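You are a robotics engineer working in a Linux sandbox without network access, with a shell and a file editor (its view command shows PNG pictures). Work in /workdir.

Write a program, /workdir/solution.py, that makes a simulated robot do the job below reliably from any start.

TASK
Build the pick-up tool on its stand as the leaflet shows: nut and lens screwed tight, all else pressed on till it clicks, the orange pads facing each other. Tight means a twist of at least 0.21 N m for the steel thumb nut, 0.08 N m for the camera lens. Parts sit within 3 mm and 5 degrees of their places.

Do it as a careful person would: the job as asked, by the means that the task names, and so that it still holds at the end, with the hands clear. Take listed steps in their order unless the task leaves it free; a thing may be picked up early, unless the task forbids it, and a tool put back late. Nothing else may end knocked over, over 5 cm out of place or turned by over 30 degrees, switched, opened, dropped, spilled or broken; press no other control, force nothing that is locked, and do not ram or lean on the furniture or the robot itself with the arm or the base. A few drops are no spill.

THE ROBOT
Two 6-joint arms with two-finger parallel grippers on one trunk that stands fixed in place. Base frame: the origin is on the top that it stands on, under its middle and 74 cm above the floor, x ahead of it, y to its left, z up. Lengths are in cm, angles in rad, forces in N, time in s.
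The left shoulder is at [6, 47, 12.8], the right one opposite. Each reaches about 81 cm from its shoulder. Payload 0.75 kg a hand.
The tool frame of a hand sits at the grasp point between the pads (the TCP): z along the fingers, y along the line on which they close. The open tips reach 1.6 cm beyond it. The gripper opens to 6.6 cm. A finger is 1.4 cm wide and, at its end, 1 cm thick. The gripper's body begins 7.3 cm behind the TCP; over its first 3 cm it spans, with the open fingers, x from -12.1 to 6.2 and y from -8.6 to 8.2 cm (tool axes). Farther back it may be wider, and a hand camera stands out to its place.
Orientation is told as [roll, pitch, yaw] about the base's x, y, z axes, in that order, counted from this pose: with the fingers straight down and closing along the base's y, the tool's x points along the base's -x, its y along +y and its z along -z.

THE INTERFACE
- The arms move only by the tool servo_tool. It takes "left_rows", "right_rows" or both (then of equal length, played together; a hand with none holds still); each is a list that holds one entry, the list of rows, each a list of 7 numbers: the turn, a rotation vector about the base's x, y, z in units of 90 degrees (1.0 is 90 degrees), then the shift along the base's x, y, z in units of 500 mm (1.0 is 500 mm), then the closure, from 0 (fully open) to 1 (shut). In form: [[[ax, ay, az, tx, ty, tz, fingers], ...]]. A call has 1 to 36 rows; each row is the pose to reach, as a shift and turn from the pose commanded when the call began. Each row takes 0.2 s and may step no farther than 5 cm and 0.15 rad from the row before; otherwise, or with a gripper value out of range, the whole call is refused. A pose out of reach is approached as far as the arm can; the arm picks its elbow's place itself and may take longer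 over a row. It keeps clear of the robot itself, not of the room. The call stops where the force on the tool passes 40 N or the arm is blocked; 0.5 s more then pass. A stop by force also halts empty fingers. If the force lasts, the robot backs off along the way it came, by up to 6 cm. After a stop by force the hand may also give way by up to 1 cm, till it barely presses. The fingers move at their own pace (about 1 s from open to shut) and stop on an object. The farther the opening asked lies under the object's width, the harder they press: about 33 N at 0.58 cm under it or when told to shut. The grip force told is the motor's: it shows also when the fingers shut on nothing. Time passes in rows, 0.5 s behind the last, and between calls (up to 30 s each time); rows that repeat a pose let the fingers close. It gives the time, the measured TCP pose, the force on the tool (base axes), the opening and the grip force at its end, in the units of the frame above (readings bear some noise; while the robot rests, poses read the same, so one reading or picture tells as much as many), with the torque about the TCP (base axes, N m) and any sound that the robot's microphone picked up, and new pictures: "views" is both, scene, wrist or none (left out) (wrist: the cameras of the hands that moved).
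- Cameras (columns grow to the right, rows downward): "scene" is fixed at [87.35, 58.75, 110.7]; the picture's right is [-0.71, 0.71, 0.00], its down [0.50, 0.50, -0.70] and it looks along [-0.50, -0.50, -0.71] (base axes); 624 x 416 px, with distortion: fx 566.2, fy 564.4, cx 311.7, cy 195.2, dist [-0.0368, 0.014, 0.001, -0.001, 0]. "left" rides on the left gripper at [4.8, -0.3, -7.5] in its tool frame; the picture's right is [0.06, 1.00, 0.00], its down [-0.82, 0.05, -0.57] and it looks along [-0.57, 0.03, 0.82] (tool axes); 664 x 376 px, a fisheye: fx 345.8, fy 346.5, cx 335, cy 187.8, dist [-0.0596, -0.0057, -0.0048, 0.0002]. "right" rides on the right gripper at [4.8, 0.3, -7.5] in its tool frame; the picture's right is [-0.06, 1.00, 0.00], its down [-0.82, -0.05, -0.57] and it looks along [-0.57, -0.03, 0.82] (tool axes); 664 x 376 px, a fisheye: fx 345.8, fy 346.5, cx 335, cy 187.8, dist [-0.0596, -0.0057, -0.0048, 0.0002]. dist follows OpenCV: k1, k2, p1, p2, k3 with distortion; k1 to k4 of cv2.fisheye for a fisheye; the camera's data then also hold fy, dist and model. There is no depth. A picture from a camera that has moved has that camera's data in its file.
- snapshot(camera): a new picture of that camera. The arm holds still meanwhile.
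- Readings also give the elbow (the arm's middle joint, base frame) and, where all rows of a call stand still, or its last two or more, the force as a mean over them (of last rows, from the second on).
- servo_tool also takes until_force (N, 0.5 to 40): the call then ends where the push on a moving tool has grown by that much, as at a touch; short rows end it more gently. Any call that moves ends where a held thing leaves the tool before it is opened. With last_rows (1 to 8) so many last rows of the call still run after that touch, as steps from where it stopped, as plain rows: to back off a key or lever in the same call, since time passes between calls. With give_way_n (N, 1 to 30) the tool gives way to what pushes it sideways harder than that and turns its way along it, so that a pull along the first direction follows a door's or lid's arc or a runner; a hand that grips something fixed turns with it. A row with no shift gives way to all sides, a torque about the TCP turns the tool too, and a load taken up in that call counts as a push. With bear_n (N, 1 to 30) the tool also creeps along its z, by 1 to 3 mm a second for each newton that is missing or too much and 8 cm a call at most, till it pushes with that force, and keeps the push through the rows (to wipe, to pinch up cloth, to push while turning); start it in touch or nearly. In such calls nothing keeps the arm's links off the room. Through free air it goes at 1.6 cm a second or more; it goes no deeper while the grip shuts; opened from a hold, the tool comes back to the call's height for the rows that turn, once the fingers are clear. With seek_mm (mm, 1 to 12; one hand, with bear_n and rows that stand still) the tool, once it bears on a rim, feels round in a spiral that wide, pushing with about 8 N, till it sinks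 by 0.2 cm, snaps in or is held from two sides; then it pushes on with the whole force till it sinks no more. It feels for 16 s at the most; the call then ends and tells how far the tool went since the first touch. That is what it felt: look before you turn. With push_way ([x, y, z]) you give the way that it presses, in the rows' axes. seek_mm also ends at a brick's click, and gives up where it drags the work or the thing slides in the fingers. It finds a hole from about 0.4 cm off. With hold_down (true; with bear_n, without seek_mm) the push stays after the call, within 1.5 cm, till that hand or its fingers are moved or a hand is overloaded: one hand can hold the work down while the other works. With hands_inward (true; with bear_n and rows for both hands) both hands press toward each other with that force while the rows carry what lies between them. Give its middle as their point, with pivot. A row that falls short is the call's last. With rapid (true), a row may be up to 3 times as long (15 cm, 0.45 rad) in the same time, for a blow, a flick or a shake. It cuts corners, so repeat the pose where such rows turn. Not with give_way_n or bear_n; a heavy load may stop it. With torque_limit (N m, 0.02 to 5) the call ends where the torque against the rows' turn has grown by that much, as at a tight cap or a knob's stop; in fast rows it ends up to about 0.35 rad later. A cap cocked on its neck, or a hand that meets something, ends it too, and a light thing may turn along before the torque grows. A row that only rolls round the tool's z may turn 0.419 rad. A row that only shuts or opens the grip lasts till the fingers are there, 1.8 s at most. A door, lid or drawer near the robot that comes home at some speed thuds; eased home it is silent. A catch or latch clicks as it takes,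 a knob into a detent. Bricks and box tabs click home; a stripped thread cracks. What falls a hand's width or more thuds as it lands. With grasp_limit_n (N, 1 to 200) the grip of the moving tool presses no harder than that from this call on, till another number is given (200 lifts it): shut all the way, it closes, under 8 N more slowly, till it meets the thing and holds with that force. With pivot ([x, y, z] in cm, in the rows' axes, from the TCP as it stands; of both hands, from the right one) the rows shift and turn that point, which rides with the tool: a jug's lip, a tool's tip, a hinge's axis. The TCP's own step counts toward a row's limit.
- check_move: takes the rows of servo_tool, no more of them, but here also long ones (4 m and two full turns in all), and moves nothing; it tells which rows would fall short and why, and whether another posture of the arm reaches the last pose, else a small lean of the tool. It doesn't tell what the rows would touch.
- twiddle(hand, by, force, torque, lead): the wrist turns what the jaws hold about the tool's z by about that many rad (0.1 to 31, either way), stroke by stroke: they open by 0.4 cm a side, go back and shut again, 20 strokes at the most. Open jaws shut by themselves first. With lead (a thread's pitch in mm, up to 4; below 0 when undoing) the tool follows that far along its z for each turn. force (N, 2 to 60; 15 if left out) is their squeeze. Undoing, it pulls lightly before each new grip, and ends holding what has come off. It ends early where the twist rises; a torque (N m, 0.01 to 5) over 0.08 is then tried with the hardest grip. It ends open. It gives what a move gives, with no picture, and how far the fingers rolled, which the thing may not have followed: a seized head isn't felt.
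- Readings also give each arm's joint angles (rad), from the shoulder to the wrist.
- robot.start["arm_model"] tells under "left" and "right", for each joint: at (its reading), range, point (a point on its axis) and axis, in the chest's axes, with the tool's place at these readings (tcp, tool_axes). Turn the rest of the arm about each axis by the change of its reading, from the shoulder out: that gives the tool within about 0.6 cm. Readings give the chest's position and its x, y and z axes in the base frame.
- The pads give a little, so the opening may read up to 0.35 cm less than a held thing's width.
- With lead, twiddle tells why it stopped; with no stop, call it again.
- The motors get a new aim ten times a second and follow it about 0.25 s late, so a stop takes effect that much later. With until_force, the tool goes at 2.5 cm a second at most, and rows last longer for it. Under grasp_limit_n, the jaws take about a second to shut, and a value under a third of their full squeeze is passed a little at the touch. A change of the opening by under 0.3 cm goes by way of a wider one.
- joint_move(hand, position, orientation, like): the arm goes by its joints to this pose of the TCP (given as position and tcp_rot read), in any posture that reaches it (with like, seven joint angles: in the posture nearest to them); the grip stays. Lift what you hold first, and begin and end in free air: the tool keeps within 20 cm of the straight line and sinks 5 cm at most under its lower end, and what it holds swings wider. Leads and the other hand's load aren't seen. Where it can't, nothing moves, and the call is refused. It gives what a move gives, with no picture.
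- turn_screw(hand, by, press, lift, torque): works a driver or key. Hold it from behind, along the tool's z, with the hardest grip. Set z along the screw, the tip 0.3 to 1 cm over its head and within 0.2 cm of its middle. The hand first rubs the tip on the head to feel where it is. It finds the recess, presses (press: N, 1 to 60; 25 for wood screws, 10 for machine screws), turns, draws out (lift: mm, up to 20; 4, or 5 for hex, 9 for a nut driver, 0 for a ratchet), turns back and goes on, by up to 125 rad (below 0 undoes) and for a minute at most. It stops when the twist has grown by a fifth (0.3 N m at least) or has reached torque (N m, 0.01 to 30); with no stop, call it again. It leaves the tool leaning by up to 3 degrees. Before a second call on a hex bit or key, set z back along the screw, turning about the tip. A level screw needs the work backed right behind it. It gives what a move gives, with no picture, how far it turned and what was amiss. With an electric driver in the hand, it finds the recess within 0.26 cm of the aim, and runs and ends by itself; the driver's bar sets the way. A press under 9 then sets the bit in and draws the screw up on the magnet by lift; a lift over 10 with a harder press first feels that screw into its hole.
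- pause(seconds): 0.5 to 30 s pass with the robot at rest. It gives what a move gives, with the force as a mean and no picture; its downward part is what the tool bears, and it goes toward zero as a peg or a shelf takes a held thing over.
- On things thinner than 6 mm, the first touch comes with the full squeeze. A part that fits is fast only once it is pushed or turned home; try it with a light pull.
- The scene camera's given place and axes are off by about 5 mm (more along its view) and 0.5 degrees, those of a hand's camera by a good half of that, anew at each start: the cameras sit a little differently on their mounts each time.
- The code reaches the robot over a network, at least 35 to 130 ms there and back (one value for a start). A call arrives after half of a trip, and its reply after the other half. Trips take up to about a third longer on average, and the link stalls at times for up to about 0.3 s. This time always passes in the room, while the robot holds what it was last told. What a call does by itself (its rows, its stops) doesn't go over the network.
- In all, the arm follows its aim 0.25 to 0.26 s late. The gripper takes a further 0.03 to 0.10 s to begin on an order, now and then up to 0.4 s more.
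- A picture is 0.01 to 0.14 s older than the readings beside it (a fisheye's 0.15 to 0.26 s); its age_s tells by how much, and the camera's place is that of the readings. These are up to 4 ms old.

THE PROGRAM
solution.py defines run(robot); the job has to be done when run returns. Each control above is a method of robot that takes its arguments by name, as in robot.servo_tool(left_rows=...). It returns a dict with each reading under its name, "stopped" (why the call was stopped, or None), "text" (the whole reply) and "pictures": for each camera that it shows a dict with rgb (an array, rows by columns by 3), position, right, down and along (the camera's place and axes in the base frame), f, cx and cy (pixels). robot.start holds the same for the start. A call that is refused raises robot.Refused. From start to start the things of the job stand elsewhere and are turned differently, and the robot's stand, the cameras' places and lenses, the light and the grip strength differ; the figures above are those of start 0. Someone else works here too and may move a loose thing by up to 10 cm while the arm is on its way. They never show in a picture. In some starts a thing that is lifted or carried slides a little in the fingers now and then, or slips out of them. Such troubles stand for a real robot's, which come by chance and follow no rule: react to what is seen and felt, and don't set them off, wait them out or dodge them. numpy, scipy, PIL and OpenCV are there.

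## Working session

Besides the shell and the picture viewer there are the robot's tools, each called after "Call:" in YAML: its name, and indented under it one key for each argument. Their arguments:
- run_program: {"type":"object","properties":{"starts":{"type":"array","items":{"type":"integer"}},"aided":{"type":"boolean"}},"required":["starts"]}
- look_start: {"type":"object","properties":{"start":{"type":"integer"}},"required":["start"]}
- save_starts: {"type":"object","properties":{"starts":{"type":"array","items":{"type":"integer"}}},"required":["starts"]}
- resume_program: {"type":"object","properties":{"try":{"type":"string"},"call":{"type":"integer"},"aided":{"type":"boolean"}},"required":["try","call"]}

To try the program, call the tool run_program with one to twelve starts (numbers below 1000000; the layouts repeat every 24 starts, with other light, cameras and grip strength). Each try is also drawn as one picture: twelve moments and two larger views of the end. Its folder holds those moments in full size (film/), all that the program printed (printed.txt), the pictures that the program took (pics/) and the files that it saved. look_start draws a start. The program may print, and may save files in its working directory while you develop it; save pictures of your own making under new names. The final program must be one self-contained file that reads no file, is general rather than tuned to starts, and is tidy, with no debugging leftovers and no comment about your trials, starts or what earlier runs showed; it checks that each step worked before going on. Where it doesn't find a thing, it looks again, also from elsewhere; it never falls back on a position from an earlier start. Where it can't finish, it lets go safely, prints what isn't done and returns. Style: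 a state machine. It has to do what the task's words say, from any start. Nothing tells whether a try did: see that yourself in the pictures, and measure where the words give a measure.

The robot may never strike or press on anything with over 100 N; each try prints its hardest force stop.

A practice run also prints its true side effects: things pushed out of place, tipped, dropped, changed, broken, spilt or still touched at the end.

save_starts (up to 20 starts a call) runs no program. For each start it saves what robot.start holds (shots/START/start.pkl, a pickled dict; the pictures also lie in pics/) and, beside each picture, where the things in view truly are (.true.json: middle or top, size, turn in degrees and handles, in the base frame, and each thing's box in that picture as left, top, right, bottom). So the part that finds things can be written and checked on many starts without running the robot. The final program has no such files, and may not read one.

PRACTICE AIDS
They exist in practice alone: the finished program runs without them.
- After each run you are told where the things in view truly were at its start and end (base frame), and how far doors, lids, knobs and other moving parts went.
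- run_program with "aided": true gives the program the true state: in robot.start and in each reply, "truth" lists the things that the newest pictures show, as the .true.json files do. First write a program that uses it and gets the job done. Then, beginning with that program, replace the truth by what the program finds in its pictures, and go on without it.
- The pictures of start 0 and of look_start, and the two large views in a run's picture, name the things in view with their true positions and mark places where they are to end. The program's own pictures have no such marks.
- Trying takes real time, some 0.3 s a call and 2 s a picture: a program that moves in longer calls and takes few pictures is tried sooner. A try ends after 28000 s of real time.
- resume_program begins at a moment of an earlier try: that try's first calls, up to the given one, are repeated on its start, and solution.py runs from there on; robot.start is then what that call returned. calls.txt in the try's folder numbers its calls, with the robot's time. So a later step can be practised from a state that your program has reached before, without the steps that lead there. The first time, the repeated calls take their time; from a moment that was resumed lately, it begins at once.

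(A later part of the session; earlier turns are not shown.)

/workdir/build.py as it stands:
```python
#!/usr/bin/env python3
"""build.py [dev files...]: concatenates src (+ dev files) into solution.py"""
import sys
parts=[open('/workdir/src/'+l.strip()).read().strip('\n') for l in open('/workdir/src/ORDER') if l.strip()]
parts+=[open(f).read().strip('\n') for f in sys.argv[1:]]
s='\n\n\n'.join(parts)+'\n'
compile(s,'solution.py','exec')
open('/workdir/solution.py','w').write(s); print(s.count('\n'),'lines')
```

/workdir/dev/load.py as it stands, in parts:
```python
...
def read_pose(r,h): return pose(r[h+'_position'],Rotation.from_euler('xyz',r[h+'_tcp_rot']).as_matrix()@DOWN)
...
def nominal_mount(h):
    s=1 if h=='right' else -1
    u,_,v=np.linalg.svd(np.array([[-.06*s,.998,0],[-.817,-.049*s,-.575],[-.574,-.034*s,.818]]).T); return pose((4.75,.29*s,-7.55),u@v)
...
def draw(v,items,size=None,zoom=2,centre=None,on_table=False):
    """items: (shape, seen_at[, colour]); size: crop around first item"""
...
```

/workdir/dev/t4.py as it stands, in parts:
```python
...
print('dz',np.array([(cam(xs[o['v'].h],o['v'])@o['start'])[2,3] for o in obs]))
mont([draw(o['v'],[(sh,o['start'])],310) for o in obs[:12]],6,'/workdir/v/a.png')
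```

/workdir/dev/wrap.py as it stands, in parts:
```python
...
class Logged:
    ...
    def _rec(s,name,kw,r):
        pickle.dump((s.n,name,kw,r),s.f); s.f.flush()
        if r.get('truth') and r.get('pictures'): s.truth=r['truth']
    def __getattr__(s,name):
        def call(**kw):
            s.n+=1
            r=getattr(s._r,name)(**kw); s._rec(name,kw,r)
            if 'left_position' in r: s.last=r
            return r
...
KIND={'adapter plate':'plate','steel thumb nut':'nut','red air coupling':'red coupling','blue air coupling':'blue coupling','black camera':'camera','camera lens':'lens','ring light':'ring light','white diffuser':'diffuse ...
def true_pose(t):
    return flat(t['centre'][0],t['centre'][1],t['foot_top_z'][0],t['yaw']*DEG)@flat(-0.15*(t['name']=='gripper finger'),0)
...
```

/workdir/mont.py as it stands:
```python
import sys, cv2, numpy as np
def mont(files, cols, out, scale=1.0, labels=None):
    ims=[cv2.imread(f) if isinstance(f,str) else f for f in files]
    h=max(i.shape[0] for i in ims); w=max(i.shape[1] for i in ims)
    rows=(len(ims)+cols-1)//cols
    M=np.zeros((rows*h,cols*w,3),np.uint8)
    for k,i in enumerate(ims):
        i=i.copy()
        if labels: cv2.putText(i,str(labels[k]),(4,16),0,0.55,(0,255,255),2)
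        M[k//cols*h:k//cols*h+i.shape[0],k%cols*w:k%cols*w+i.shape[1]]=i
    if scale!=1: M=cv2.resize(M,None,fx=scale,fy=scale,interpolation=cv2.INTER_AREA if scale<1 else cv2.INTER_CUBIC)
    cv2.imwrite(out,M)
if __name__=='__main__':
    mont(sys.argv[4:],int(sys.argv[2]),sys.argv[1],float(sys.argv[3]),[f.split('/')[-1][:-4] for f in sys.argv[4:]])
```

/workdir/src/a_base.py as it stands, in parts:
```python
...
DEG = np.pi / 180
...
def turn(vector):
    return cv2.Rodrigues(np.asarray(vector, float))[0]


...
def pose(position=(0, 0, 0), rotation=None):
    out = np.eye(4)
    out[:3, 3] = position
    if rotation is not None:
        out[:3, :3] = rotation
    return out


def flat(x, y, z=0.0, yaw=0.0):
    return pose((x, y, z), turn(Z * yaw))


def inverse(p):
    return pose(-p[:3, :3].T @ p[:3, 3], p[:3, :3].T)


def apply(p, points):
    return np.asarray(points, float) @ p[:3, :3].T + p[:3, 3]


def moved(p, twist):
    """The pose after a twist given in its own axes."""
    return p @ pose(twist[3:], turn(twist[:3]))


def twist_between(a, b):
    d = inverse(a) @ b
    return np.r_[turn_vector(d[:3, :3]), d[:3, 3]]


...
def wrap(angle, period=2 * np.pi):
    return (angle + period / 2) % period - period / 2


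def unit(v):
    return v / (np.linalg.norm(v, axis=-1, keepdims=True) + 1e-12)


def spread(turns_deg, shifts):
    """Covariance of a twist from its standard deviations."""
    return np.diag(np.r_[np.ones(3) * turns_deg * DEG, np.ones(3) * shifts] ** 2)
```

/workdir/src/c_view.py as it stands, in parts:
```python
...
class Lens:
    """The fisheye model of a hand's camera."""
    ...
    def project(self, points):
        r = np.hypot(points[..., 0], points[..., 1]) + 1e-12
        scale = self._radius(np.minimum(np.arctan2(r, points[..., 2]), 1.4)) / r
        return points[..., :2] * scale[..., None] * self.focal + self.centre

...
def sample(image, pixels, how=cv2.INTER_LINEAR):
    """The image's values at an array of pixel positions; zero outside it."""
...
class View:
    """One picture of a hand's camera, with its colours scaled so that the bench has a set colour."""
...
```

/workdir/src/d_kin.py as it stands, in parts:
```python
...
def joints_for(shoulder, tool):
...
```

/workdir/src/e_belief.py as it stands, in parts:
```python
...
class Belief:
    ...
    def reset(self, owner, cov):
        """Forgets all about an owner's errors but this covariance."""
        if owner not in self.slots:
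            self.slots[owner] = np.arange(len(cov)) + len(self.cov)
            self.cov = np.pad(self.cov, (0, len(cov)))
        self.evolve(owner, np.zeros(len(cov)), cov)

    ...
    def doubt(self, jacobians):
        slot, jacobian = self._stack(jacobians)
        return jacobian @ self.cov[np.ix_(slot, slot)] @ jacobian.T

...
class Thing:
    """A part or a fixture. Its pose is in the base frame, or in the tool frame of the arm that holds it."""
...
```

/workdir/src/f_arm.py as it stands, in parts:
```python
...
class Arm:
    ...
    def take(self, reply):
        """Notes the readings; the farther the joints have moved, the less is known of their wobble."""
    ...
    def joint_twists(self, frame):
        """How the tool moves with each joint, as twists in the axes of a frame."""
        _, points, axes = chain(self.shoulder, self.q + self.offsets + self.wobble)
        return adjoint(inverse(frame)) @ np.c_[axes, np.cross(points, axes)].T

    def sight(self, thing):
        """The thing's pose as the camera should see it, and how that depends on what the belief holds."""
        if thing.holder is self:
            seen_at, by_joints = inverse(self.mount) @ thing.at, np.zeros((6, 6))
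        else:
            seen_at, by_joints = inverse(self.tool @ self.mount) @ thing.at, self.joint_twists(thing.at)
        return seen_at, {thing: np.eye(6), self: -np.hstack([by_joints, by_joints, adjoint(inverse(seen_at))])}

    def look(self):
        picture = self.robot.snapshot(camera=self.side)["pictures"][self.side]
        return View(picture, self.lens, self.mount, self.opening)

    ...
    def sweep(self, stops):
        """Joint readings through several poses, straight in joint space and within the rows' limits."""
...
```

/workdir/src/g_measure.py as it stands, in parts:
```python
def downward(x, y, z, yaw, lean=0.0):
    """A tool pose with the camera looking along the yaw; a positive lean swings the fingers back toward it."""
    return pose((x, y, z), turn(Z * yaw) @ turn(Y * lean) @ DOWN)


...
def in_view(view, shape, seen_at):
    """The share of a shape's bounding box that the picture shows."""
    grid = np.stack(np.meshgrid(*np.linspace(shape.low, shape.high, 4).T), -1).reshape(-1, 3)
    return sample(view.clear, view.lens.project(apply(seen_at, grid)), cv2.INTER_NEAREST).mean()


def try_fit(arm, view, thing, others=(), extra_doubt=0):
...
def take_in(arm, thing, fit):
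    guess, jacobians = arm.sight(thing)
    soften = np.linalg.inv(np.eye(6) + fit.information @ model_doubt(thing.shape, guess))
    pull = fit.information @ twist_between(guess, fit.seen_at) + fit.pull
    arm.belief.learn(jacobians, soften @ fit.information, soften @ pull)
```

```bash
cd /workdir/dev; cat >> load.py <<'E'
SH={'left':np.array([6,47,12.8]),'right':np.array([6,-47,12.8])}
def calls(run):
    f=open(glob.glob(f'/workdir/runs/{run}*/calls.pkl')[0],'rb'); out=[]
    while True:
        try: out.append(pickle.load(f))
        except Exception: return out
def notes(r): return ' | '.join(l for l in r['text'].split('\n') if not l.startswith(('t:','left_','right_','chest','left joints allow','right joints allow')))
E
cat > t7.py <<'E'
from load import *
np.set_printoptions(precision=1,suppress=True,linewidth=170,formatter={'float':lambda x:f'{x:6.1f}'})
C=calls(sys.argv[1]); h=sys.argv[2]
cmd=read_pose(C[0][3],h); q=qc=joints_for(SH[h],cmd)
for n,name,kw,r in C[1:]:
    if h+'_rows' in kw:
        row=np.array(kw[h+'_rows'][0][-1]); cmd=pose(cmd[:3,3]+row[3:6]*50,turn(row[:3]*np.pi/2)@cmd[:3,:3])
        q1=joints_for(SH[h],read_pose(r,h)); qc1=joints_for(SH[h],cmd)
        if int(sys.argv[3])<=n<=int(sys.argv[4]): print(f'{n:3d}',np.clip((qc1-qc)*1000,-99,99),np.clip((q1-q)*1000,-99,99),(qc1-q1)*1000)
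        q,qc=q1,qc1
E
python3 t7.py 008 left 0 50
```

```text
  2 [ -99.0  -99.0   99.0   -1.0  -99.0   99.0] [ -99.0  -99.0   99.0  -16.5  -99.0   99.0] [ -16.5   -4.2    4.0   15.5   -7.1   -4.9]
  4 [  99.0   74.4  -47.8  -99.0   99.0  -99.0] [  99.0   53.8  -23.7  -99.0   99.0  -99.0] [   4.6   16.4  -20.1   -1.0    4.3   -3.3]
  6 [  99.0   99.0  -99.0   99.0  -76.5  -99.0] [  99.0   99.0  -99.0   99.0  -69.8  -99.0] [  15.6    4.1  -16.7  -17.5   -2.4    5.0]
  8 [  28.4  -27.6   13.8    8.6   31.7   99.0] [  49.3   -4.6   -8.0  -25.5   42.6   99.0] [  -5.3  -18.9    5.0   16.6  -13.2   -0.0]
  9 [  37.1  -43.8   59.1  -37.4  -66.6   99.0] [  25.2  -30.5   38.0  -20.4  -39.4   99.0] [   6.6  -32.3   26.2   -0.4  -40.5    4.0]
 11 [ -99.0   99.0  -54.1   99.0    5.7  -99.0] [ -99.0   99.0  -23.4   99.0  -15.3  -99.0] [  -6.4   -2.9   -4.5   20.4  -19.5  -14.8]
 13 [ -99.0  -99.0   99.0  -99.0  -99.0  -99.0] [ -99.0  -99.0   99.0  -99.0  -99.0  -99.0] [  -9.3  -12.9    5.6   17.0  -14.6  -17.2]
 15 [  -3.9   99.0  -99.0   -7.2  -71.2  -99.0] [  -7.8   99.0  -99.0   -3.8  -87.4  -99.0] [  -5.4    8.1  -22.3   13.7    1.6  -15.8]
 16 [   0.0    0.3  -15.8   10.6   25.2   -2.1] [   0.0    0.7  -12.3    6.0   22.4   -8.3] [  -5.5    7.7  -25.8   18.2    4.5   -9.5]
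 17 [   0.0   -0.1    0.1   -6.5  -11.3    8.8] [  -0.2    0.2   -0.1    1.0   -9.1   -0.6] [  -5.2    7.4  -25.6   10.6    2.2   -0.1]
 18 [   0.0   -0.1    0.1   -3.2   -0.1    5.9] [  -0.6    0.6   -2.0   -5.0   -0.2   10.7] [  -4.6    6.7  -23.5   12.4    2.4   -4.9]
 19 [  -0.1    0.1   -0.2   11.5    9.6  -14.7] [   0.1   -0.8    0.9    5.0    1.4   -3.2] [  -4.7    7.7  -24.6   18.9   10.6  -16.3]
 20 [  -0.0    0.0   -0.1   -6.6    0.1   -2.5] [   0.1    1.0   -1.5   -0.2    2.5   -2.8] [  -4.9    6.7  -23.3   12.5    8.2  -16.0]
 21 [ -71.3  -67.4  -35.8  -11.7   78.5  -99.0] [ -71.6  -42.6  -43.4   -9.1   89.9  -99.0] [  -4.6  -18.1  -15.7    9.9   -3.2  -10.0]
 22 [  -0.0    0.0   -0.0   -2.5    0.0   -0.0] [  -0.1   -1.4   -2.8    0.8    0.2   -2.2] [  -4.5  -16.7  -12.9    6.5   -3.4   -7.9]
 23 [   0.1   -0.1    0.1   -3.5    1.1   11.8] [  -0.2   -1.4   -1.7   -6.5   -0.3    2.9] [  -4.2  -15.4  -11.1    9.5   -2.1    1.1]
 24 [   0.0   22.4    0.5   10.8    4.1    2.0] [   0.7   -1.3    0.9    5.6   -1.5    1.7] [  -4.9    8.3  -11.4   14.7    3.5    1.3]
 25 [  -0.0    6.4    0.0   -7.8    4.6   -0.1] [  -0.5    5.4   -0.9   -4.4    6.9    5.2] [  -4.3    9.3  -10.5   11.4    1.2   -4.0]
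 26 [  -0.1    0.1   -0.1    7.7    0.1   -9.6] [  -0.7    2.9    2.0    7.2   -0.3   -6.8] [  -3.8    6.6  -12.6   11.8    1.6   -6.8]
 27 [  45.0   33.8   56.5  -10.5  -99.0   67.6] [  40.7   33.7   47.9   -9.3  -99.0   63.4] [   0.6    6.7   -4.0   10.5   -1.3   -2.6]
 28 [   0.0   -0.1    0.0   -9.9   -0.1    6.9] [   0.2    0.7    2.1  -11.5   -3.4    3.3] [   0.4    5.9   -6.1   12.1    2.0    1.0]
 29 [   0.0   -0.0    0.0   -0.1    5.8    4.0] [  -0.2    0.3    8.6    1.0   -1.5    7.5] [   0.7    5.6  -14.7   11.1    9.4   -2.5]
 30 [  -0.1    0.3  -12.4    0.2    5.9  -13.5] [   1.2   -0.2    0.3   -2.3    8.7    1.7] [  -0.6    6.1  -27.4   13.5    6.6  -17.7]
 31 [  -0.0    0.3  -12.6    0.1    0.0   -4.3] [  -0.6   -0.6  -11.2    0.6    0.6  -12.7] [  -0.0    7.0  -28.8   13.0    6.1   -9.3]
 32 [   0.1   -0.1    0.2   -0.1   -9.2   13.3] [   0.3    1.0   -5.3   -0.6   -5.9    6.6] [  -0.3    5.9  -23.2   13.5    2.7   -2.5]
 33 [  27.9   31.3  -99.0   19.8   99.0  -37.7] [  25.7   25.2  -99.0   18.0   99.0  -26.8] [   2.0   12.0  -31.5   15.3    7.7  -13.4]
 34 [  -0.0    2.8   -7.2    0.1    0.1   -4.9] [  -0.1    2.1   -6.9    4.2   -1.6  -10.8] [   2.1   12.6  -31.7   11.2    9.3   -7.6]
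 35 [   0.1   -0.1    0.0   -6.7    1.3    8.9] [   0.7    1.4   -2.5   -2.0    0.7    1.0] [   1.4   11.2  -29.2    6.5    9.9    0.3]
 36 [   0.0   -0.1    0.0   -3.2    3.8    5.8] [   0.3    4.4   -4.2   -4.2    6.2    1.0] [   1.2    6.7  -25.0    7.6    7.5    5.1]
 37 [   0.0   -0.0    0.0   -0.1    3.2    5.4] [  -0.1   -0.4    0.3    0.2   -0.9    6.8] [   1.3    7.1  -25.3    7.3   11.6    3.6]
 38 [   0.0   -0.0   -0.0   -0.0    3.8    0.0] [  -0.8    1.7   -2.5   -5.5    9.0    0.0] [   2.1    5.4  -22.8   12.7    6.4    3.6]
 39 [ -52.2   18.4   87.7    0.8  -99.0   99.0] [ -41.4   17.3   69.5    0.4  -99.0   99.0] [  -8.7    6.6   -4.6   13.1   -5.4    0.7]
 40 [  -2.3   -0.1    6.2   -0.0    0.0    0.0] [  -1.9   -0.3    7.7   -0.0   -7.4    0.2] [  -9.1    6.8   -6.2   13.1    2.0    0.5]
 41 [  -0.0   -0.0   -0.0   -0.0    5.4    0.1] [   0.6    0.9    4.9   -5.1    4.9   10.8] [  -9.7    5.9  -11.1   18.2    2.6  -10.3]
 42 [  -0.1    0.3  -14.6    2.9    5.1   -9.8] [  -0.3    0.7   -6.5    4.7   11.4   -3.5] [  -9.4    5.6  -19.2   16.3   -3.7  -16.5]
 43 [  -0.1    0.1    0.0    0.2   -9.5   -6.8] [   0.1    0.1    0.2   -0.4  -13.3   -8.8] [  -9.6    5.6  -19.4   16.9    0.1  -14.6]
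 44 [  -0.0   -0.0   -0.0   -0.0    6.3    0.1] [  -0.0    0.3   -0.5    0.0    0.2   -0.0] [  -9.5    5.2  -18.9   16.8    6.2  -14.5]
 45 [  68.4  -41.0  -73.2    1.7   91.9    8.9] [  60.6  -18.5  -72.8    4.5   94.9    0.5] [  -1.7  -17.2  -19.4   14.1    3.3   -6.1]
 46 [   0.1   -2.7   -0.1  -13.1    2.7   10.2] [   0.3   -0.6  -10.8  -11.9   13.7    8.9] [  -2.0  -19.3   -8.7   12.9   -7.7   -4.8]
 47 [  -0.1   -0.1    9.8    5.8   -6.9   -7.6] [  -0.0   -0.5    1.0    2.2   -8.8   -0.2] [  -2.0  -19.0    0.1   16.5   -5.8  -12.2]
 48 [  -0.0   -0.2    8.2    3.4    0.1   -3.5] [  -0.4   -5.1   17.7    4.3  -10.1   -4.0] [  -1.6  -14.1   -9.5   15.6    4.4  -11.7]
 49 [  -0.0    0.0   -0.0    0.0    0.0   -0.0] [   0.0   -0.3    0.5   -0.0   -0.2    0.0] [  -1.7  -13.7  -10.0   15.6    4.5  -11.7]
 50 [   0.0    0.0    0.1    0.1  -11.1   -0.1] [   0.4    0.2   -0.4    1.9   -1.1   -1.9] [  -2.0  -14.0   -9.5   13.8   -5.5   -9.9]
```

```bash
cd /workdir/dev; cat > t8.py <<'E'
from load import *
np.set_printoptions(precision=1,suppress=True,linewidth=170,formatter={'float':lambda x:f'{x:6.1f}'})
SIGN={'left':np.array([-1,1,1,-1,1,-1.]),'right':np.ones(6)}
C=calls(sys.argv[1]); h=sys.argv[2]; pq=None; pp=None
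for n,name,kw,r in C[1:]:
    if h+'_position' in r and int(sys.argv[3])<=n<=int(sys.argv[4]):
        q=joints_for(SH[h],read_pose(r,h)); j=np.array(r[h+'_joint angles'])[[0,1,3,4,5,6]]*SIGN[h]; p=read_pose(r,h)
        if pq is not None: print(n,(q-j)*1000,np.clip((j-pq)*1000,-99,99),(p-pp)[:3,3]*10,np.array(kw[h+'_rows'][0][-1][3:6])*500 if h+'_rows' in kw else '',notes(r)[:80])
        pq=j; pp=p
E
python3 t8.py 008 left 33 54; python3 t8.py 008 right 33 40;
```

```text
34 [  -0.6    0.0    0.2    0.5   -0.4   -2.7] [   0.0    3.0   -8.0    5.0    0.0  -11.0] [   1.1   -1.9    1.1] [   0.3   -1.7    0.9] 
35 [   0.1   -0.5    1.7   -1.5   -1.6   -1.7] [   0.0    2.0   -4.0    0.0    2.0    0.0] [   0.0   -0.5    0.1] [  -1.3    0.1   -0.0] 
36 [   0.4    0.8    0.5   -0.7   -0.4   -0.8] [   0.0    3.0   -3.0   -5.0    5.0    0.0] [  -0.7    0.0   -0.7] [  -0.7    0.7    0.0] 
37 [   0.3   -1.6    0.8   -0.5   -1.3    1.1] [   0.0    2.0    0.0    0.0    0.0    5.0] [   0.0   -0.1    0.1] [  -0.1    0.6    0.0] 
38 [  -0.5    0.1   -1.7    1.0    0.7   -2.9] [   0.0    0.0    0.0   -7.0    7.0    4.0] [  -1.6    0.9    0.0] [  -0.1    0.7    0.0] 
39 [  -0.9   -0.7   -2.2    1.4    0.8   -1.1] [ -41.0   18.0   70.0    0.0  -99.0   99.0] [ -17.8   -5.5  -28.2] [ -23.0   -4.2  -34.1] 
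40 [  -1.8   -1.0    0.5    1.4   -1.6   -1.9] [  -1.0    0.0    5.0    0.0   -5.0    1.0] [  -0.9    0.5   -2.1] [  -1.2    1.5   -1.7] 
41 [  -1.1   -0.1    0.3    0.3    0.3   -0.1] [   0.0    0.0    5.0   -4.0    3.0    9.0] [  -1.0    2.2   -1.8] [  -0.1    1.1    0.0] 
42 [  -1.5   -0.4    0.8   -0.9   -0.3   -0.6] [   0.0    1.0   -7.0    6.0   12.0   -3.0] [   0.7    0.6    1.6] [   0.9   -2.9    4.1] 
43 [   0.6   -0.4    1.0   -1.3   -1.7   -2.3] [  -2.0    0.0    0.0    0.0  -12.0   -7.0] [   0.3   -2.6   -0.1] [   0.2   -1.9   -0.0] 
44 [   0.6   -0.0    0.5   -1.3   -1.5   -2.4] [   0.0    0.0    0.0    0.0    0.0    0.0] [   0.0   -0.1    0.0] [  -0.1    1.2    0.0] 
45 [   0.2   -1.6    0.7    0.2   -0.6   -1.9] [  61.0  -17.0  -73.0    3.0   94.0    0.0] [  27.6    4.6   29.7] [  30.8    5.4   40.1] 
46 [   0.5   -0.2    0.9    0.3   -0.9    0.1] [   0.0   -2.0  -11.0  -12.0   14.0    7.0] [  -2.2   -0.3    3.5] [  -2.6    0.1    1.2] 
47 [   0.5    1.4   -2.1   -0.6    0.3   -0.1] [   0.0   -2.0    4.0    3.0  -10.0    0.0] [   0.7   -1.4   -0.1] [   0.9    1.1   -2.9] 
48 [   0.0   -0.7    0.7   -0.2    1.2   -0.2] [   0.0   -3.0   15.0    4.0  -11.0   -4.0] [   0.2    2.5   -3.0] [   0.3    2.1   -2.4] 
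49 [   0.1   -1.1   -0.8   -0.2    1.0   -0.1] [   0.0    0.0    2.0    0.0    0.0    0.0] [   0.0    0.1    0.0] [   0.0    0.0    0.0] 
50 [   0.5    1.2    0.8   -0.3   -0.1   -0.0] [   0.0   -2.0   -2.0    2.0    0.0   -2.0] [   0.6   -0.2    0.0] [   0.4   -2.1    0.0] 
51 [   0.2    0.4   -2.2   -1.6    0.6    0.4] [ -73.0   26.0   62.0    8.0  -87.0  -99.0] [ -30.8   -6.9  -28.6] [ -32.5   -5.6  -38.7] 
52 [  -0.7   -0.6    1.1    0.8   -1.9   -0.8] [   0.0    0.0    1.0   11.0    0.0   -7.0] [   2.1    0.9   -0.8] [   2.6    0.7   -0.4] 
53 [  -0.7   -0.1    1.0    0.7   -1.3   -0.7] [   0.0    0.0    0.0    0.0    0.0    0.0] [   0.0    0.1   -0.2] [   0.6   -0.6    0.0] 
54 [  -0.3    0.7   -0.8    0.9    0.1    0.3] [   0.0    0.0    4.0    5.0   -5.0   -5.0] [   1.2    0.0   -1.0] [   0.5   -0.3    0.0] 
34 [   0.2    0.9    0.4    1.6   -0.2    1.7] [   0.0    0.0    0.0    0.0    0.0    0.0] [   0.0    0.0    0.0]  
35 [   0.2    0.9    0.4    1.6   -0.2    1.7] [   0.0    0.0    0.0    0.0    0.0    0.0] [   0.0    0.0    0.0]  
36 [   0.2    0.9    0.4    1.6   -0.2    1.7] [   0.0    0.0    0.0    0.0    0.0    0.0] [   0.0    0.0    0.0]  
37 [   0.2    0.9    0.4    1.6   -0.2    1.7] [   0.0    0.0    0.0    0.0    0.0    0.0] [   0.0    0.0    0.0]  
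38 [  -0.3    0.8    0.5    1.6   -0.2    1.2] [   0.0    0.0    0.0    0.0    0.0    0.0] [   0.0   -0.1    0.0]  
39 [  -0.3    0.8    0.5    1.6   -0.2    1.2] [   0.0    0.0    0.0    0.0    0.0    0.0] [   0.0    0.0    0.0]  
40 [  -0.3    0.8    0.5    1.6   -0.2    1.2] [   0.0    0.0    0.0    0.0    0.0    0.0] [   0.0    0.0    0.0]  
```

```bash
cd /workdir; cat > dev/x2.py <<'E'
def run(robot):
    robot=Logged(robot); B=Belief(); arms=[Arm(robot,s,B) for s in('left','right')]
    a=arms[0]; np.set_printoptions(precision=1,suppress=True,linewidth=170,formatter={'float':lambda x:f'{x:5.1f}'})
    a.run(a.sweep([downward(20,10,16,-1)]))
    def test(name,n,rows,**k):
        out=[]
        for i in range(n):
            q=a.q; p=a.tool; a.take(robot.servo_tool(left_rows=[[[*(np.array(r[:3])/1000/(np.pi/2)),*(np.array(r[3:])/500),0] for r in rows]],views='none',**k)); out.append(np.r_[(a.q-q)*1000,(a.tool-p)[:3,3]*10])
        out=np.array(out); print(name,'mean',out[2:].mean(0),'sd',out[2:].std(0))
        return out
    test('zero',6,[[0]*6]*2)
    test('tiny',10,[[0,0,0,0,0,-.01]]*2)
    test('0.2z',10,[[0,0,0,0,0,-.2]]*2)
    test('0.5z',12,[[0,0,0,0,0,-.5]]*2)
    test('1z',10,[[0,0,0,0,0,-1]]*2)
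    test('1z one row',10,[[0,0,0,0,0,-1]])
    test('2z',10,[[0,0,0,0,0,-2]]*2)
    test('3z slow',8,[[0,0,0,0,0,-.3*k] for k in range(1,11)])
    test('3z up',8,[[0,0,0,0,0,3]]*2)
    test('3z up until',8,[[0,0,0,0,0,3]]*2,until_force=30)
    test('3z up long hold',8,[[0,0,0,0,0,3]]*8)
    test('J6 3',10,[[0,0,3,0,0,0]]*2)
    test('J6 1',10,[[0,0,1,0,0,0]]*2)
    test('x .5',12,[[0,0,0,.5,0,0]]*2)
    test('x 1 slow',10,[[0,0,0,.25*k,0,0] for k in (1,2,3,4)])
    print('time',time.time()-robot.t0,robot.last['t'])
E
./build.py dev/wrap.py dev/x2.py
```

```text
777 lines
```

Call:
run_program:
  starts: [2]

```text
start 2: the program ran to its end; ended at 165 s after 143 calls; force stops 0; side effects: none; picture: runs/009_start2/film.png
truly, at the start (base frame, cm): adapter plate middle [4.2, 18.1, 1.2], turned -98.0 degrees; steel thumb nut middle [34.8, -1.5, 1.0], turned 118.0 degrees; red air coupling middle [36.9, -11.4, 1.3], turned 116.0 degrees; blue air coupling middle [27.9, 16.1, 1.3], turned 130.0 degrees; black camera middle [41.3, 19.1, 2.5], turned -55.0 degrees; camera lens middle [27.8, 5.3, 1.8], turned -47.0 degrees; ring light middle [16.6, 23.7, 0.8], turned -102.0 degrees; white diffuser middle [19.2, 13.9, 0.6], turned -22.0 degrees; gripper body middle [1.0, -15.8, 2.0], turned 166.0 degrees; vacuum block middle [24.9, -1.9, 3.1], turned 93.0 degrees; gripper finger middle [25.2, -39.0, 2.2], turned 92.0 degrees; suction cup middle [9.3, -34.0, 1.0], turned -90.0 degrees; gripper finger middle [12.2, -22.7, 2.2], turned -109.0 degrees; suction cup middle [36.0, -40.1, 1.0], turned 149.0 degrees; leaflet middle [50.8, -7.9, 13.3], turned -88.0 degrees; finger rest middle [14.2, -31.0, 0.7], turned -90.0 degrees
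truly, at the end (base frame, cm): adapter plate middle [4.2, 18.1, 1.2], turned -98.0 degrees; steel thumb nut middle [34.8, -1.5, 1.0], turned 118.0 degrees; red air coupling middle [36.9, -11.4, 1.3], turned 116.0 degrees; blue air coupling middle [27.9, 16.1, 1.3], turned 130.0 degrees; black camera middle [41.3, 19.1, 2.5], turned -55.0 degrees; camera lens middle [27.8, 5.3, 1.8], turned -47.0 degrees; ring light middle [16.6, 23.7, 0.8], turned -102.0 degrees; white diffuser middle [19.2, 13.9, 0.6], turned -22.0 degrees; gripper body middle [1.0, -15.8, 2.0], turned 166.0 degrees; vacuum block middle [24.9, -1.9, 3.1], turned 93.0 degrees; gripper finger middle [25.2, -39.0, 2.2], turned 92.0 degrees; suction cup middle [9.3, -34.0, 1.0], turned -90.0 degrees; gripper finger middle [12.2, -22.7, 2.2], turned -109.0 degrees; suction cup middle [36.0, -40.1, 1.0], turned 149.0 degrees; leaflet middle [50.8, -7.9, 13.3], turned -88.0 degrees; finger rest middle [14.2, -31.0, 0.7], turned -90.0 degrees
zero mean [ -0.0   0.3   0.4  -0.1  -0.2   0.5  -0.0   0.1  -0.2] sd [  0.2   0.8   0.7   0.2   0.8   1.0   0.0   0.0   0.1]
tiny mean [ -0.1   0.1   0.4  -0.0  -0.4   0.2  -0.0   0.0  -0.1] sd [  0.2   0.5   0.7   0.2   1.0   0.6   0.1   0.1   0.1]
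0.2z mean [ -0.1   0.0   0.4   0.1  -0.8  -0.1  -0.0  -0.1  -0.1] sd [  0.2   0.2   0.3   0.2   1.1   0.2   0.1   0.2   0.1]
0.5z mean [ -0.0   0.3   1.2  -0.1  -1.3   0.0  -0.1   0.0  -0.4] sd [  0.4   0.7   2.2   0.6   1.5   0.5   0.1   0.4   0.5]
1z mean [ -0.1   0.7   1.6  -0.0  -2.3  -0.0  -0.0  -0.1  -0.7] sd [  0.3   0.8   1.5   0.5   1.9   0.4   0.1   0.3   0.5]
1z one row mean [ -0.0   1.2   2.2   0.0  -3.5   0.1   0.0  -0.1  -1.1] sd [  0.4   1.5   1.8   0.6   2.4   0.8   0.2   0.3   0.5]
2z mean [  0.0   2.1   3.9  -0.0  -6.0   0.1   0.0  -0.0  -2.0] sd [  0.3   2.2   2.3   0.2   1.9   0.3   0.1   0.5   0.6]
3z slow mean [ -0.0   3.8   5.1  -0.1  -8.9   0.3   0.0  -0.0  -2.9] sd [  0.7   1.5   2.8   0.5   2.6   0.9   0.4   0.8   0.6]
3z up mean [ -0.2  -1.8  -4.4   0.1   9.6  -0.0  -0.2   0.4   1.9] sd [  0.4   1.7   3.4   0.7   2.2   1.2   0.4   0.8   1.2]
3z up until mean [ -0.1  -2.4  -6.9   0.1   9.3   0.1   0.1  -0.3   2.9] sd [  0.4   1.8   3.5   0.4   2.1   1.0   0.2   0.6   0.9]
3z up long hold mean [ -0.2  -1.6  -7.3   0.2   9.6  -0.3   0.0  -0.1   2.7] sd [  0.8   1.3   2.2   1.0   2.7   1.5   0.2   0.3   0.8]
J6 3 mean [ -0.1  -0.5  -0.3   0.2   0.1  -2.0   0.0  -0.1   0.3] sd [  0.4   0.7   0.9   1.0   1.8   2.3   0.2   0.4   0.1]
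J6 1 mean [ -0.0  -0.0  -0.6   0.2   0.3  -1.4   0.1  -0.1   0.2] sd [  0.5   0.6   0.8   0.5   1.3   1.0   0.3   0.2   0.1]
x .5 mean [  0.9   0.1  -0.6  -0.0   0.3   0.4   0.3   0.0   0.2] sd [  1.3   0.6   0.9   0.4   1.7   0.8   0.5   0.3   0.1]
x 1 slow mean [  2.0   1.0  -1.7  -0.1   0.7   2.0   0.8  -0.0   0.1] sd [  1.9   1.8   2.4   0.7   1.9   2.3   0.6   0.5   0.2]
time 105.44812512397766 165.3
```

```bash
cd /workdir/dev; cat >> load.py <<'E'
exec(open('/workdir/dev/wrap.py').read())
np.set_printoptions(precision=2,suppress=True,linewidth=170)
class Fake:
    def __init__(s,start): s.start=start
def truth_of(start):
    th={}
    for c in ['scene','left','right']:
        for t in json.load(open(f'/workdir/shots/{start%24}/pics/000_{c}.true.json'))['things']: th[(t['name'],tuple(t['centre']))]=t
    return [t for t in th.values() if t['name'] in KIND]
def replay(run):
    """yields (n, arm, view) for each snapshot, keeping the arms' readings up to date"""
    C=calls(run); B=Belief(); arms={h:Arm(Fake(C[0][3]),h,B) for h in SH}
    def gen():
        for n,name,kw,r in C[1:]:
            if 'left_position' in r:
                for a in arms.values(): a.take(r)
            if name=='snapshot' and kw['camera'] in arms:
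                a=arms[kw['camera']]; p=r['pictures'][a.side]; v=View(p,a.lens,a.mount,a.opening); v.rgb=p['rgb']; v.h=a.side; yield n,a,v
    return B,arms,gen()
E
cat > t9.py <<'E'
from load import *
B,arms,G=replay('008'); T=[]
for t in truth_of(2):
    th=Thing(KIND[t['name']],true_pose(t)); th.true=th.at; T.append(th)
st=Thing('stand',flat(12.45,-6.05,0,-np.pi/2)); st.true=st.at; T.append(st)
for th in T: B.reset(th,spread([.01,.01,2],[1,1,.003]))
T.sort(key=lambda t:-(t.shape.high-t.shape.low).max()); ims=[]
for n,a,v in G:
    t0=time.time(); o=[]; items=[]
    for th in T:
        g=a.sight(th)[0]
        if in_view(v,th.shape,g)<0.6 or np.linalg.norm(g[:3,3])>48: continue
        f=try_fit(a,v,th); o.append(f'{th.kind[:4]}:{f.support:.2f}')
        if f.support>0.5: take_in(a,th,f)
        items.append((th.shape,f.seen_at,(0,255,0) if f.support>.5 else (0,0,255)))
    print(n,a.side,round(time.time()-t0,1),' '.join(o)); ims.append(draw(v,items,zoom=1) if items else v.rgb[::-1,::-1,::-1])
for a in arms.values():
    sd=np.sqrt(np.diag(B.cov))[B.slots[a]]
    print(a.offsets/DEG,sd[:6]/DEG,twist_between(nominal_mount(a.side),a.mount)*[57,57,57,10,10,10],sd[12:]*[57,57,57,10,10,10], 'tool z sd',np.sqrt(B.doubt({a:np.hstack([a.joint_twists(a.tool)]*2+[np.zeros((6,6))])})[5,5]))
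for th in T: print(th.kind,(th.at-th.true)[:2,3]*10,np.sqrt(np.diag(B.cov))[B.slots[th]][3:5]*10)
mont(ims[:6],2,'/workdir/v/a.png')
E
python3 t9.py
```

```text
3 left 0.7 stan:0.61 vacu:0.70 ring:0.58 diff:0.70 came:0.40 lens:0.58 nut:0.70
5 left 0.2 vacu:0.08 ring:0.56 diff:0.67 came:0.57 blue:0.80
7 left 0.1 ring:0.56 came:0.69
10 left 0.4 stan:0.57 plat:0.67 ring:0.56 diff:0.67 nut:0.73 red :0.80 blue:0.75
12 left 0.3 stan:0.57 plat:0.69 vacu:0.81 diff:0.86 lens:0.43
14 left 0.2 stan:0.61 fing:0.55 lens:0.43 blue:0.78
66 right 0.5 stan:0.61 vacu:0.65 grip:0.58 fing:0.70 lens:0.59 nut:0.68
68 right 0.3 stan:0.63 rest:0.59 fing:0.77 red :0.83
70 right 0.2 rest:0.58 fing:0.75 cup:0.74 cup:0.67
73 right 0.3 stan:0.60 grip:0.58 fing:0.75 fing:0.72 lens:0.35 nut:0.74 red :0.88
75 right 0.2 stan:0.63 vacu:0.75 diff:0.68 fing:0.77 nut:0.79 red :0.85 cup:0.73
77 right 0.5 stan:0.62 plat:0.72 ring:0.58 diff:0.65 nut:0.24 red :0.80 blue:0.76
[-1.07  0.27 -0.42  1.19 -1.44 -6.04] [0.19 0.22 0.39 0.13 0.38 0.39] [-0.22  0.13  0.04  1.71  1.04  2.5 ] [0.11 0.19 0.25 0.63 1.18 1.62] tool z sd 0.19666042989998606
[-0.93 -0.21  0.26  0.57  1.35  0.08] [0.18 0.23 0.4  0.12 0.36 0.38] [ 0.28  0.01  0.02 -1.38 -1.76 -1.8 ] [0.1  0.19 0.25 0.6  1.11 1.59] tool z sd 0.19174665163472454
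stand [1.54 0.13] [0.96 1.15]
plate [1.89 0.77] [1.05 1.27]
rest [-4.59 -1.15] [0.98 1.32]
vacuum block [-0.43 -2.36] [1.02 1.17]
ring light [ 3.11 -0.39] [0.96 1.27]
diffuser [ 1.99 -1.53] [1.2  0.99]
gripper body [-2.65  0.85] [1.29 1.01]
camera [ 3.19 -3.97] [1.35 1.31]
finger [-5.74 -3.79] [1.34 1.7 ]
finger [-3.35 -0.33] [0.97 1.23]
lens [-0.04 -2.62] [1.23 1.13]
nut [-0.13 -3.79] [1.17 1.19]
red coupling [-1.55 -3.9 ] [1.14 1.27]
blue coupling [ 2.39 -2.14] [1.21 1.1 ]
cup [-5.15 -1.65] [1.2  1.53]
cup [-5.23 -5.31] [1.57 1.83]
```

View /workdir/v/a.png

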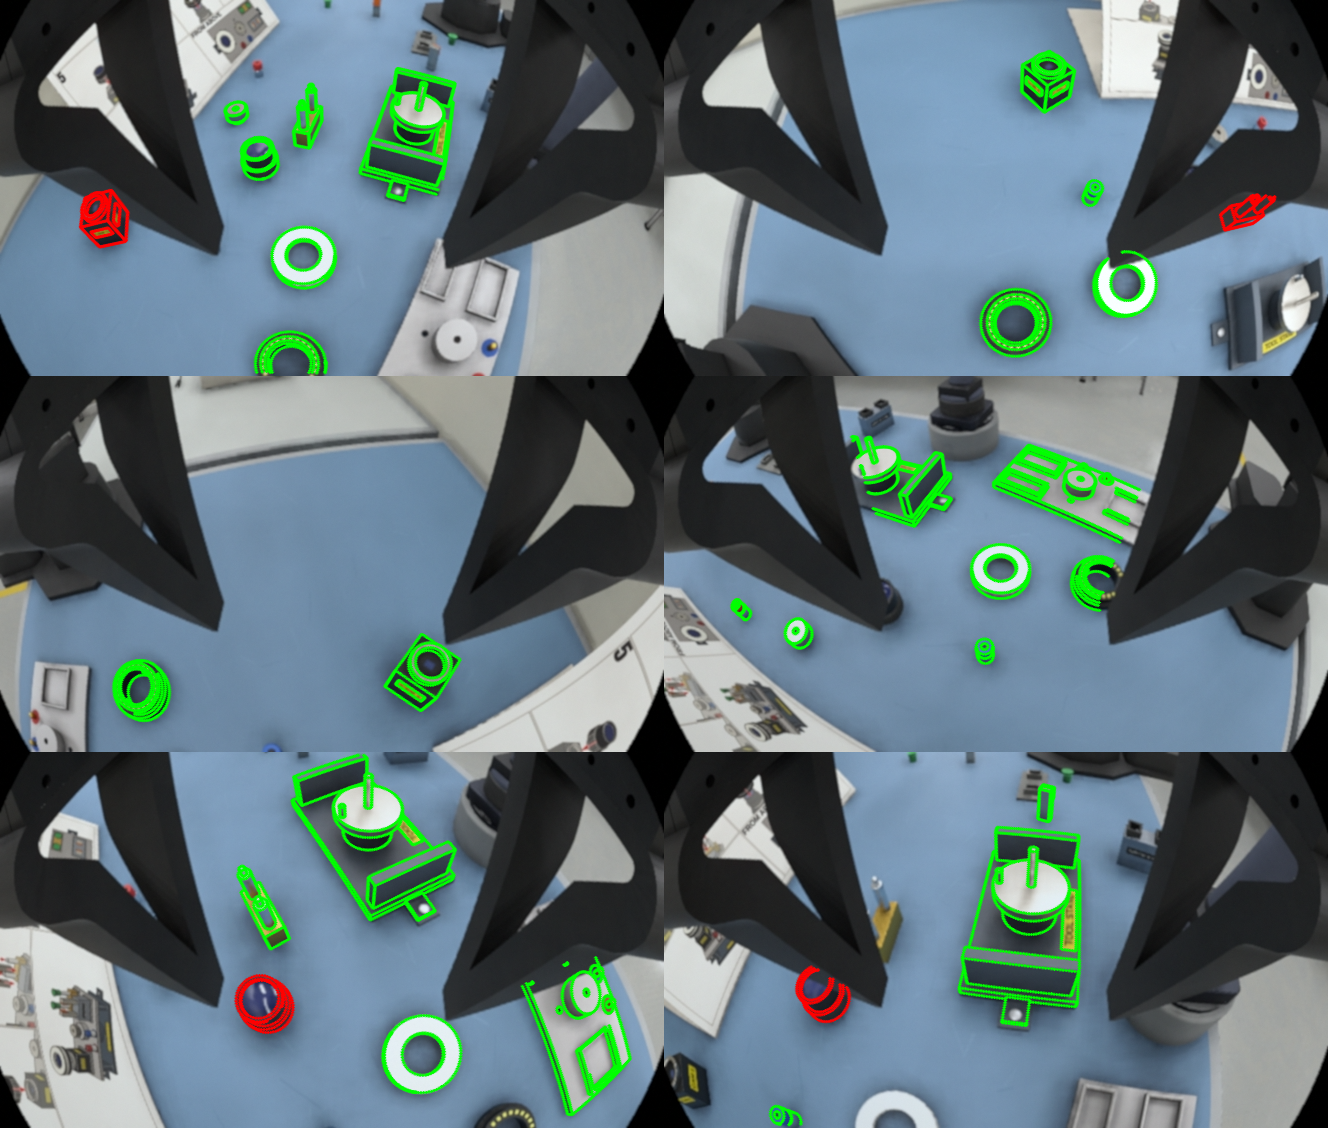

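```bash
cd /workdir/dev; cat > t10.py <<'E'
from load import *
ims=[]
for s,h in [(2,'left'),(2,'right'),(5,'right')]:
    d=pickle.load(open(f'../shots/{s}/start.pkl','rb')); im=d['pictures'][h]['rgb'][...,::-1].astype(np.float32)
    im=(255*(im/255)**0.55).astype(np.uint8); L=Lens(d['pictures'][h]); M=inverse(nominal_mount(h))
    for x0,side in((130,-1),(420,1)):
        z=4; c=cv2.resize(im[100:230,x0:x0+120],None,fx=z,fy=z,interpolation=cv2.INTER_CUBIC)
        for p in [(.5,3.3,1.55),(-.5,3.3,1.55),(-.7,3.3,-1),(.7,3.3,-1),(.7,4.3,-1)]:
            u=(L.project(apply(M,np.array(p)*(1,side,1)))-(x0,100)+.5)*z; cv2.circle(c,(int(u[0]),int(u[1])),3,(0,0,255),-1)
        ims.append(c)
mont(ims[:4],4,'/workdir/v/a.png',0.9)
E
python3 t10.py
```

```text
(no output)
```

View /workdir/v/a.png

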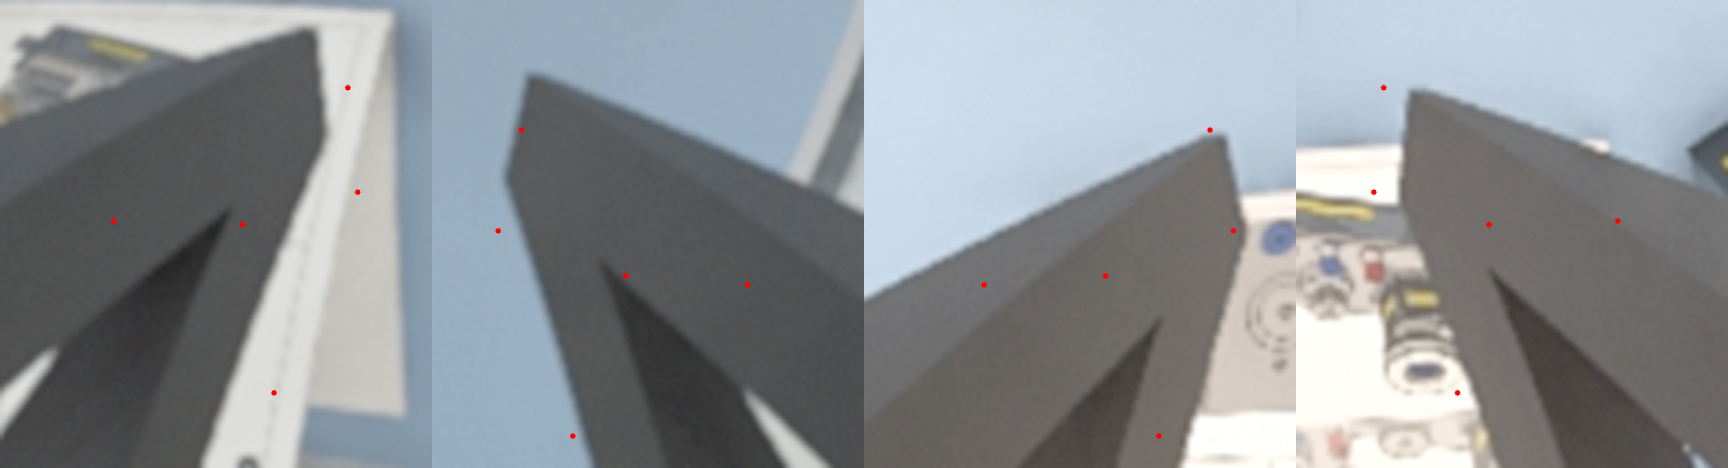

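```bash
cd /workdir/dev; cat > t11.py <<'E'
from load import *
from scipy.optimize import least_squares
def wire(p,opening):
    a1,zt,a2,b1,a3,b2=p; segs=[((a1,0,zt),(-a1,0,zt)),((-a1,0,zt),(-a2,0,-3)),((a3,b2,-2),(a1,b1,zt))]
    u=np.linspace(.12,.88,14)[:,None]; P=[];D=[]
    for side in(-1,1):
        for a,b in segs:
            a,b=[(np.array(k)+(0,opening/2,0))*(1,side,1) for k in(a,b)]; P.append(a+u*(b-a)); D.append(np.tile(unit(b-a)*side,(len(u),1)))
    return np.vstack(P),np.vstack(D)
def px(o,p,x):
    P,D=wire(p,o['w']); M=inverse(moved(o['m'],x)); a=o['L'].project(apply(M,P)); return a,unit(o['L'].project(apply(M,P+.01*D))-a)[:,::-1]*(1,-1)
def find(o,p,x,reach):
    a,n=px(o,p,x); off=np.arange(-reach,reach+.1,.25); at=a[:,None]+n[:,None]*off[:,None]
    sl=sample(o['g'],at+n[:,None]*.7)-sample(o['g'],at-n[:,None]*.7); return a+n*off[np.argmax(sl*o['sg'],1)][:,None],(sl*o['sg']).max(1)>.06
O=[]
for s in range(24):
    d=pickle.load(open(f'../shots/{s}/start.pkl','rb'))
    for h in SH:
        p=d['pictures'][h]; O.append(dict(L=Lens(p),m=nominal_mount(h),w=d[h+'_gripper_width'],g=cv2.GaussianBlur(p['rgb'].astype(np.float32).mean(2)/255,(0,0),.6),x=np.zeros(6),h=h,s=s,sg=int(sys.argv[1])))
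p=np.array([.5,1.55,.75,.1,.75,1.9]); sd=np.r_[np.ones(3)*.3*DEG,np.ones(3)*.2]
def res(o,p,x):
    a,n=px(o,p,x); return ((o['t']-a)*n).sum(1)*o['ok']
for reach in (18,10,5,3,2,2):
    H=np.diag(1/np.array([.2,1,.3,.1,.05,.5])**2); b=H@(np.array([.5,1.55,.75,.1,p[2]-.05,1.9])-p)
    for o in O:
        o['t'],o['ok']=find(o,p,o['x'],reach)
        o['x']=least_squares(lambda x:np.r_[res(o,p,x)/.5,x/sd*.3],o['x'],loss='soft_l1').x
        r=res(o,p,o['x']); w=1/(1+(r/max(.5,reach/4))**2)/.5**2; o['in']=np.mean((np.abs(r)<.7)&o['ok'])
        J=np.stack([(r-res(o,p,o['x']+e*1e-4))/1e-4 for e in np.eye(6)],1); K=np.stack([(r-res(o,p+e*1e-4,o['x']))/1e-4 for e in np.eye(6)],1)
        if reach<10 and o['in']<.5: continue
        A=(J.T*w)@J+np.diag(1/sd**2); Bm=(J.T*w)@K; H+=(K.T*w)@K-Bm.T@np.linalg.solve(A,Bm); b+=(K.T*w)@r-Bm.T@np.linalg.solve(A,(J.T*w)@r-o['x']/sd**2)
    p=p+np.linalg.solve(H,b); print(reach,np.round(p,3),np.round(np.sqrt(np.diag(np.linalg.inv(H))),3),np.median([o['in'] for o in O]))
print(np.array([o['in'] for o in O]))
for h in SH:
    x=np.array([np.r_[o['m'][:3,:3]@o['x'][:3]/DEG,o['m'][:3,:3]@o['x'][3:]*10] for o in O if o['h']==h and o['in']>.6]); print(h,len(x),x.mean(0),x.std(0),np.abs(x).max(0))
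print([ (o['h'],o['x'][3:]*10) for o in O if o['s']==2])
E
python3 t11.py 1; python3 t11.py -1
```

```text
18 [ 0.67  2.52  0.77 -0.63  1.13  1.98] [0.01 0.04 0.01 0.03 0.02 0.05] 0.047619047619047616
10 [0.63 1.58 0.26 0.05 1.44 0.41] [0.01 0.03 0.01 0.01 0.01 0.03] 0.06547619047619047
5 [0.5  1.55 0.75 0.1  0.21 1.9 ] [0.2  1.   0.3  0.1  0.05 0.5 ] 0.06547619047619047
3 [0.5  1.55 0.75 0.1  0.7  1.9 ] [0.2  1.   0.3  0.1  0.05 0.5 ] 0.05952380952380952
2 [0.5  1.55 0.75 0.1  0.7  1.9 ] [0.2  1.   0.3  0.1  0.05 0.5 ] 0.05952380952380952
2 [0.5  1.55 0.75 0.1  0.7  1.9 ] [0.2  1.   0.3  0.1  0.05 0.5 ] 0.06547619047619047
[0.05 0.   0.01 0.06 0.31 0.05 0.12 0.04 0.05 0.19 0.1  0.06 0.11 0.01 0.01 0.11 0.11 0.11 0.18 0.11 0.06 0.2  0.04 0.02 0.   0.11 0.   0.02 0.04 0.1  0.02 0.05 0.04
 0.12 0.07 0.13 0.02 0.1  0.29 0.19 0.21 0.08 0.02 0.18 0.02 0.02 0.13 0.1 ]
18 [0.3  1.55 1.03 0.95 0.99 2.23] [0.01 0.03 0.01 0.02 0.01 0.03] 0.36904761904761907
10 [0.24 1.61 1.   1.78 0.8  3.7 ] [0.01 0.03 0.01 0.04 0.02 0.06] 0.43452380952380953
5 [0.26 1.59 1.   1.89 0.96 3.52] [0.01 0.04 0.01 0.07 0.03 0.11] 0.5238095238095238
3 [0.34 1.54 1.07 1.31 1.18 2.45] [0.01 0.03 0.01 0.07 0.03 0.09] 0.8392857142857143
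2 [0.47 1.53 1.22 0.33 1.24 1.66] [0.01 0.03 0.01 0.07 0.03 0.09] 0.8928571428571429
2 [0.43 1.54 1.22 0.55 1.2  1.87] [0.01 0.03 0.01 0.08 0.04 0.15] 0.6369047619047619
[0.67 0.65 0.67 0.63 0.67 0.6  0.57 0.67 0.67 0.48 0.62 0.62 0.57 0.73 0.65 0.81 0.37 0.58 0.62 0.67 0.64 0.71 0.7  0.67 0.65 0.49 0.65 0.6  0.63 0.57 0.65 0.38 0.76
 0.57 0.67 0.67 0.62 0.64 0.63 0.57 0.39 0.51 0.67 0.61 0.58 0.65 0.82 0.62]
left 19 [ 0.25 -0.6   0.04 -3.01  0.47  0.63] [0.34 0.47 0.39 1.57 1.41 3.1 ] [0.99 1.14 0.91 5.42 2.64 6.1 ]
right 14 [-0.49 -0.55 -0.23 -2.84 -0.83 -0.08] [0.3  0.72 0.22 1.46 1.16 2.73] [1.07 1.85 0.69 5.57 2.92 5.15]
[('left', array([1.13, 1.89, 4.77])), ('right', array([-2.13,  0.45,  0.4 ]))]/workdir/dev/t11.py:35: RuntimeWarning: Mean of empty slice.
  x=np.array([np.r_[o['m'][:3,:3]@o['x'][:3]/DEG,o['m'][:3,:3]@o['x'][3:]*10] for o in O if o['h']==h and o['in']>.6]); print(h,len(x),x.mean(0),x.std(0),np.abs(x).max(0))
numpy/_core/_methods.py:144: RuntimeWarning: invalid value encountered in scalar divide
  ret = ret.dtype.type(ret / rcount)
numpy/_core/_methods.py:222: RuntimeWarning: Degrees of freedom <= 0 for slice
  ret = _var(a, axis=axis, dtype=dtype, out=out, ddof=ddof,
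numpy/_core/_methods.py:180: RuntimeWarning: invalid value encountered in divide
  arrmean = um.true_divide(arrmean, div, out=arrmean,
numpy/_core/_methods.py:214: RuntimeWarning: invalid value encountered in scalar divide
  ret = ret.dtype.type(ret / rcount)
Traceback (most recent call last):
  File "/workdir/dev/t11.py", line 35, in <module>
    x=np.array([np.r_[o['m'][:3,:3]@o['x'][:3]/DEG,o['m'][:3,:3]@o['x'][3:]*10] for o in O if o['h']==h and o['in']>.6]); print(h,len(x),x.mean(0),x.std(0),np.abs(x).max(0))
                                                                                                                                                            ~~~~~~~~~~~~~^^^
ValueError: zero-size array to reduction operation maximum which has no identity
```

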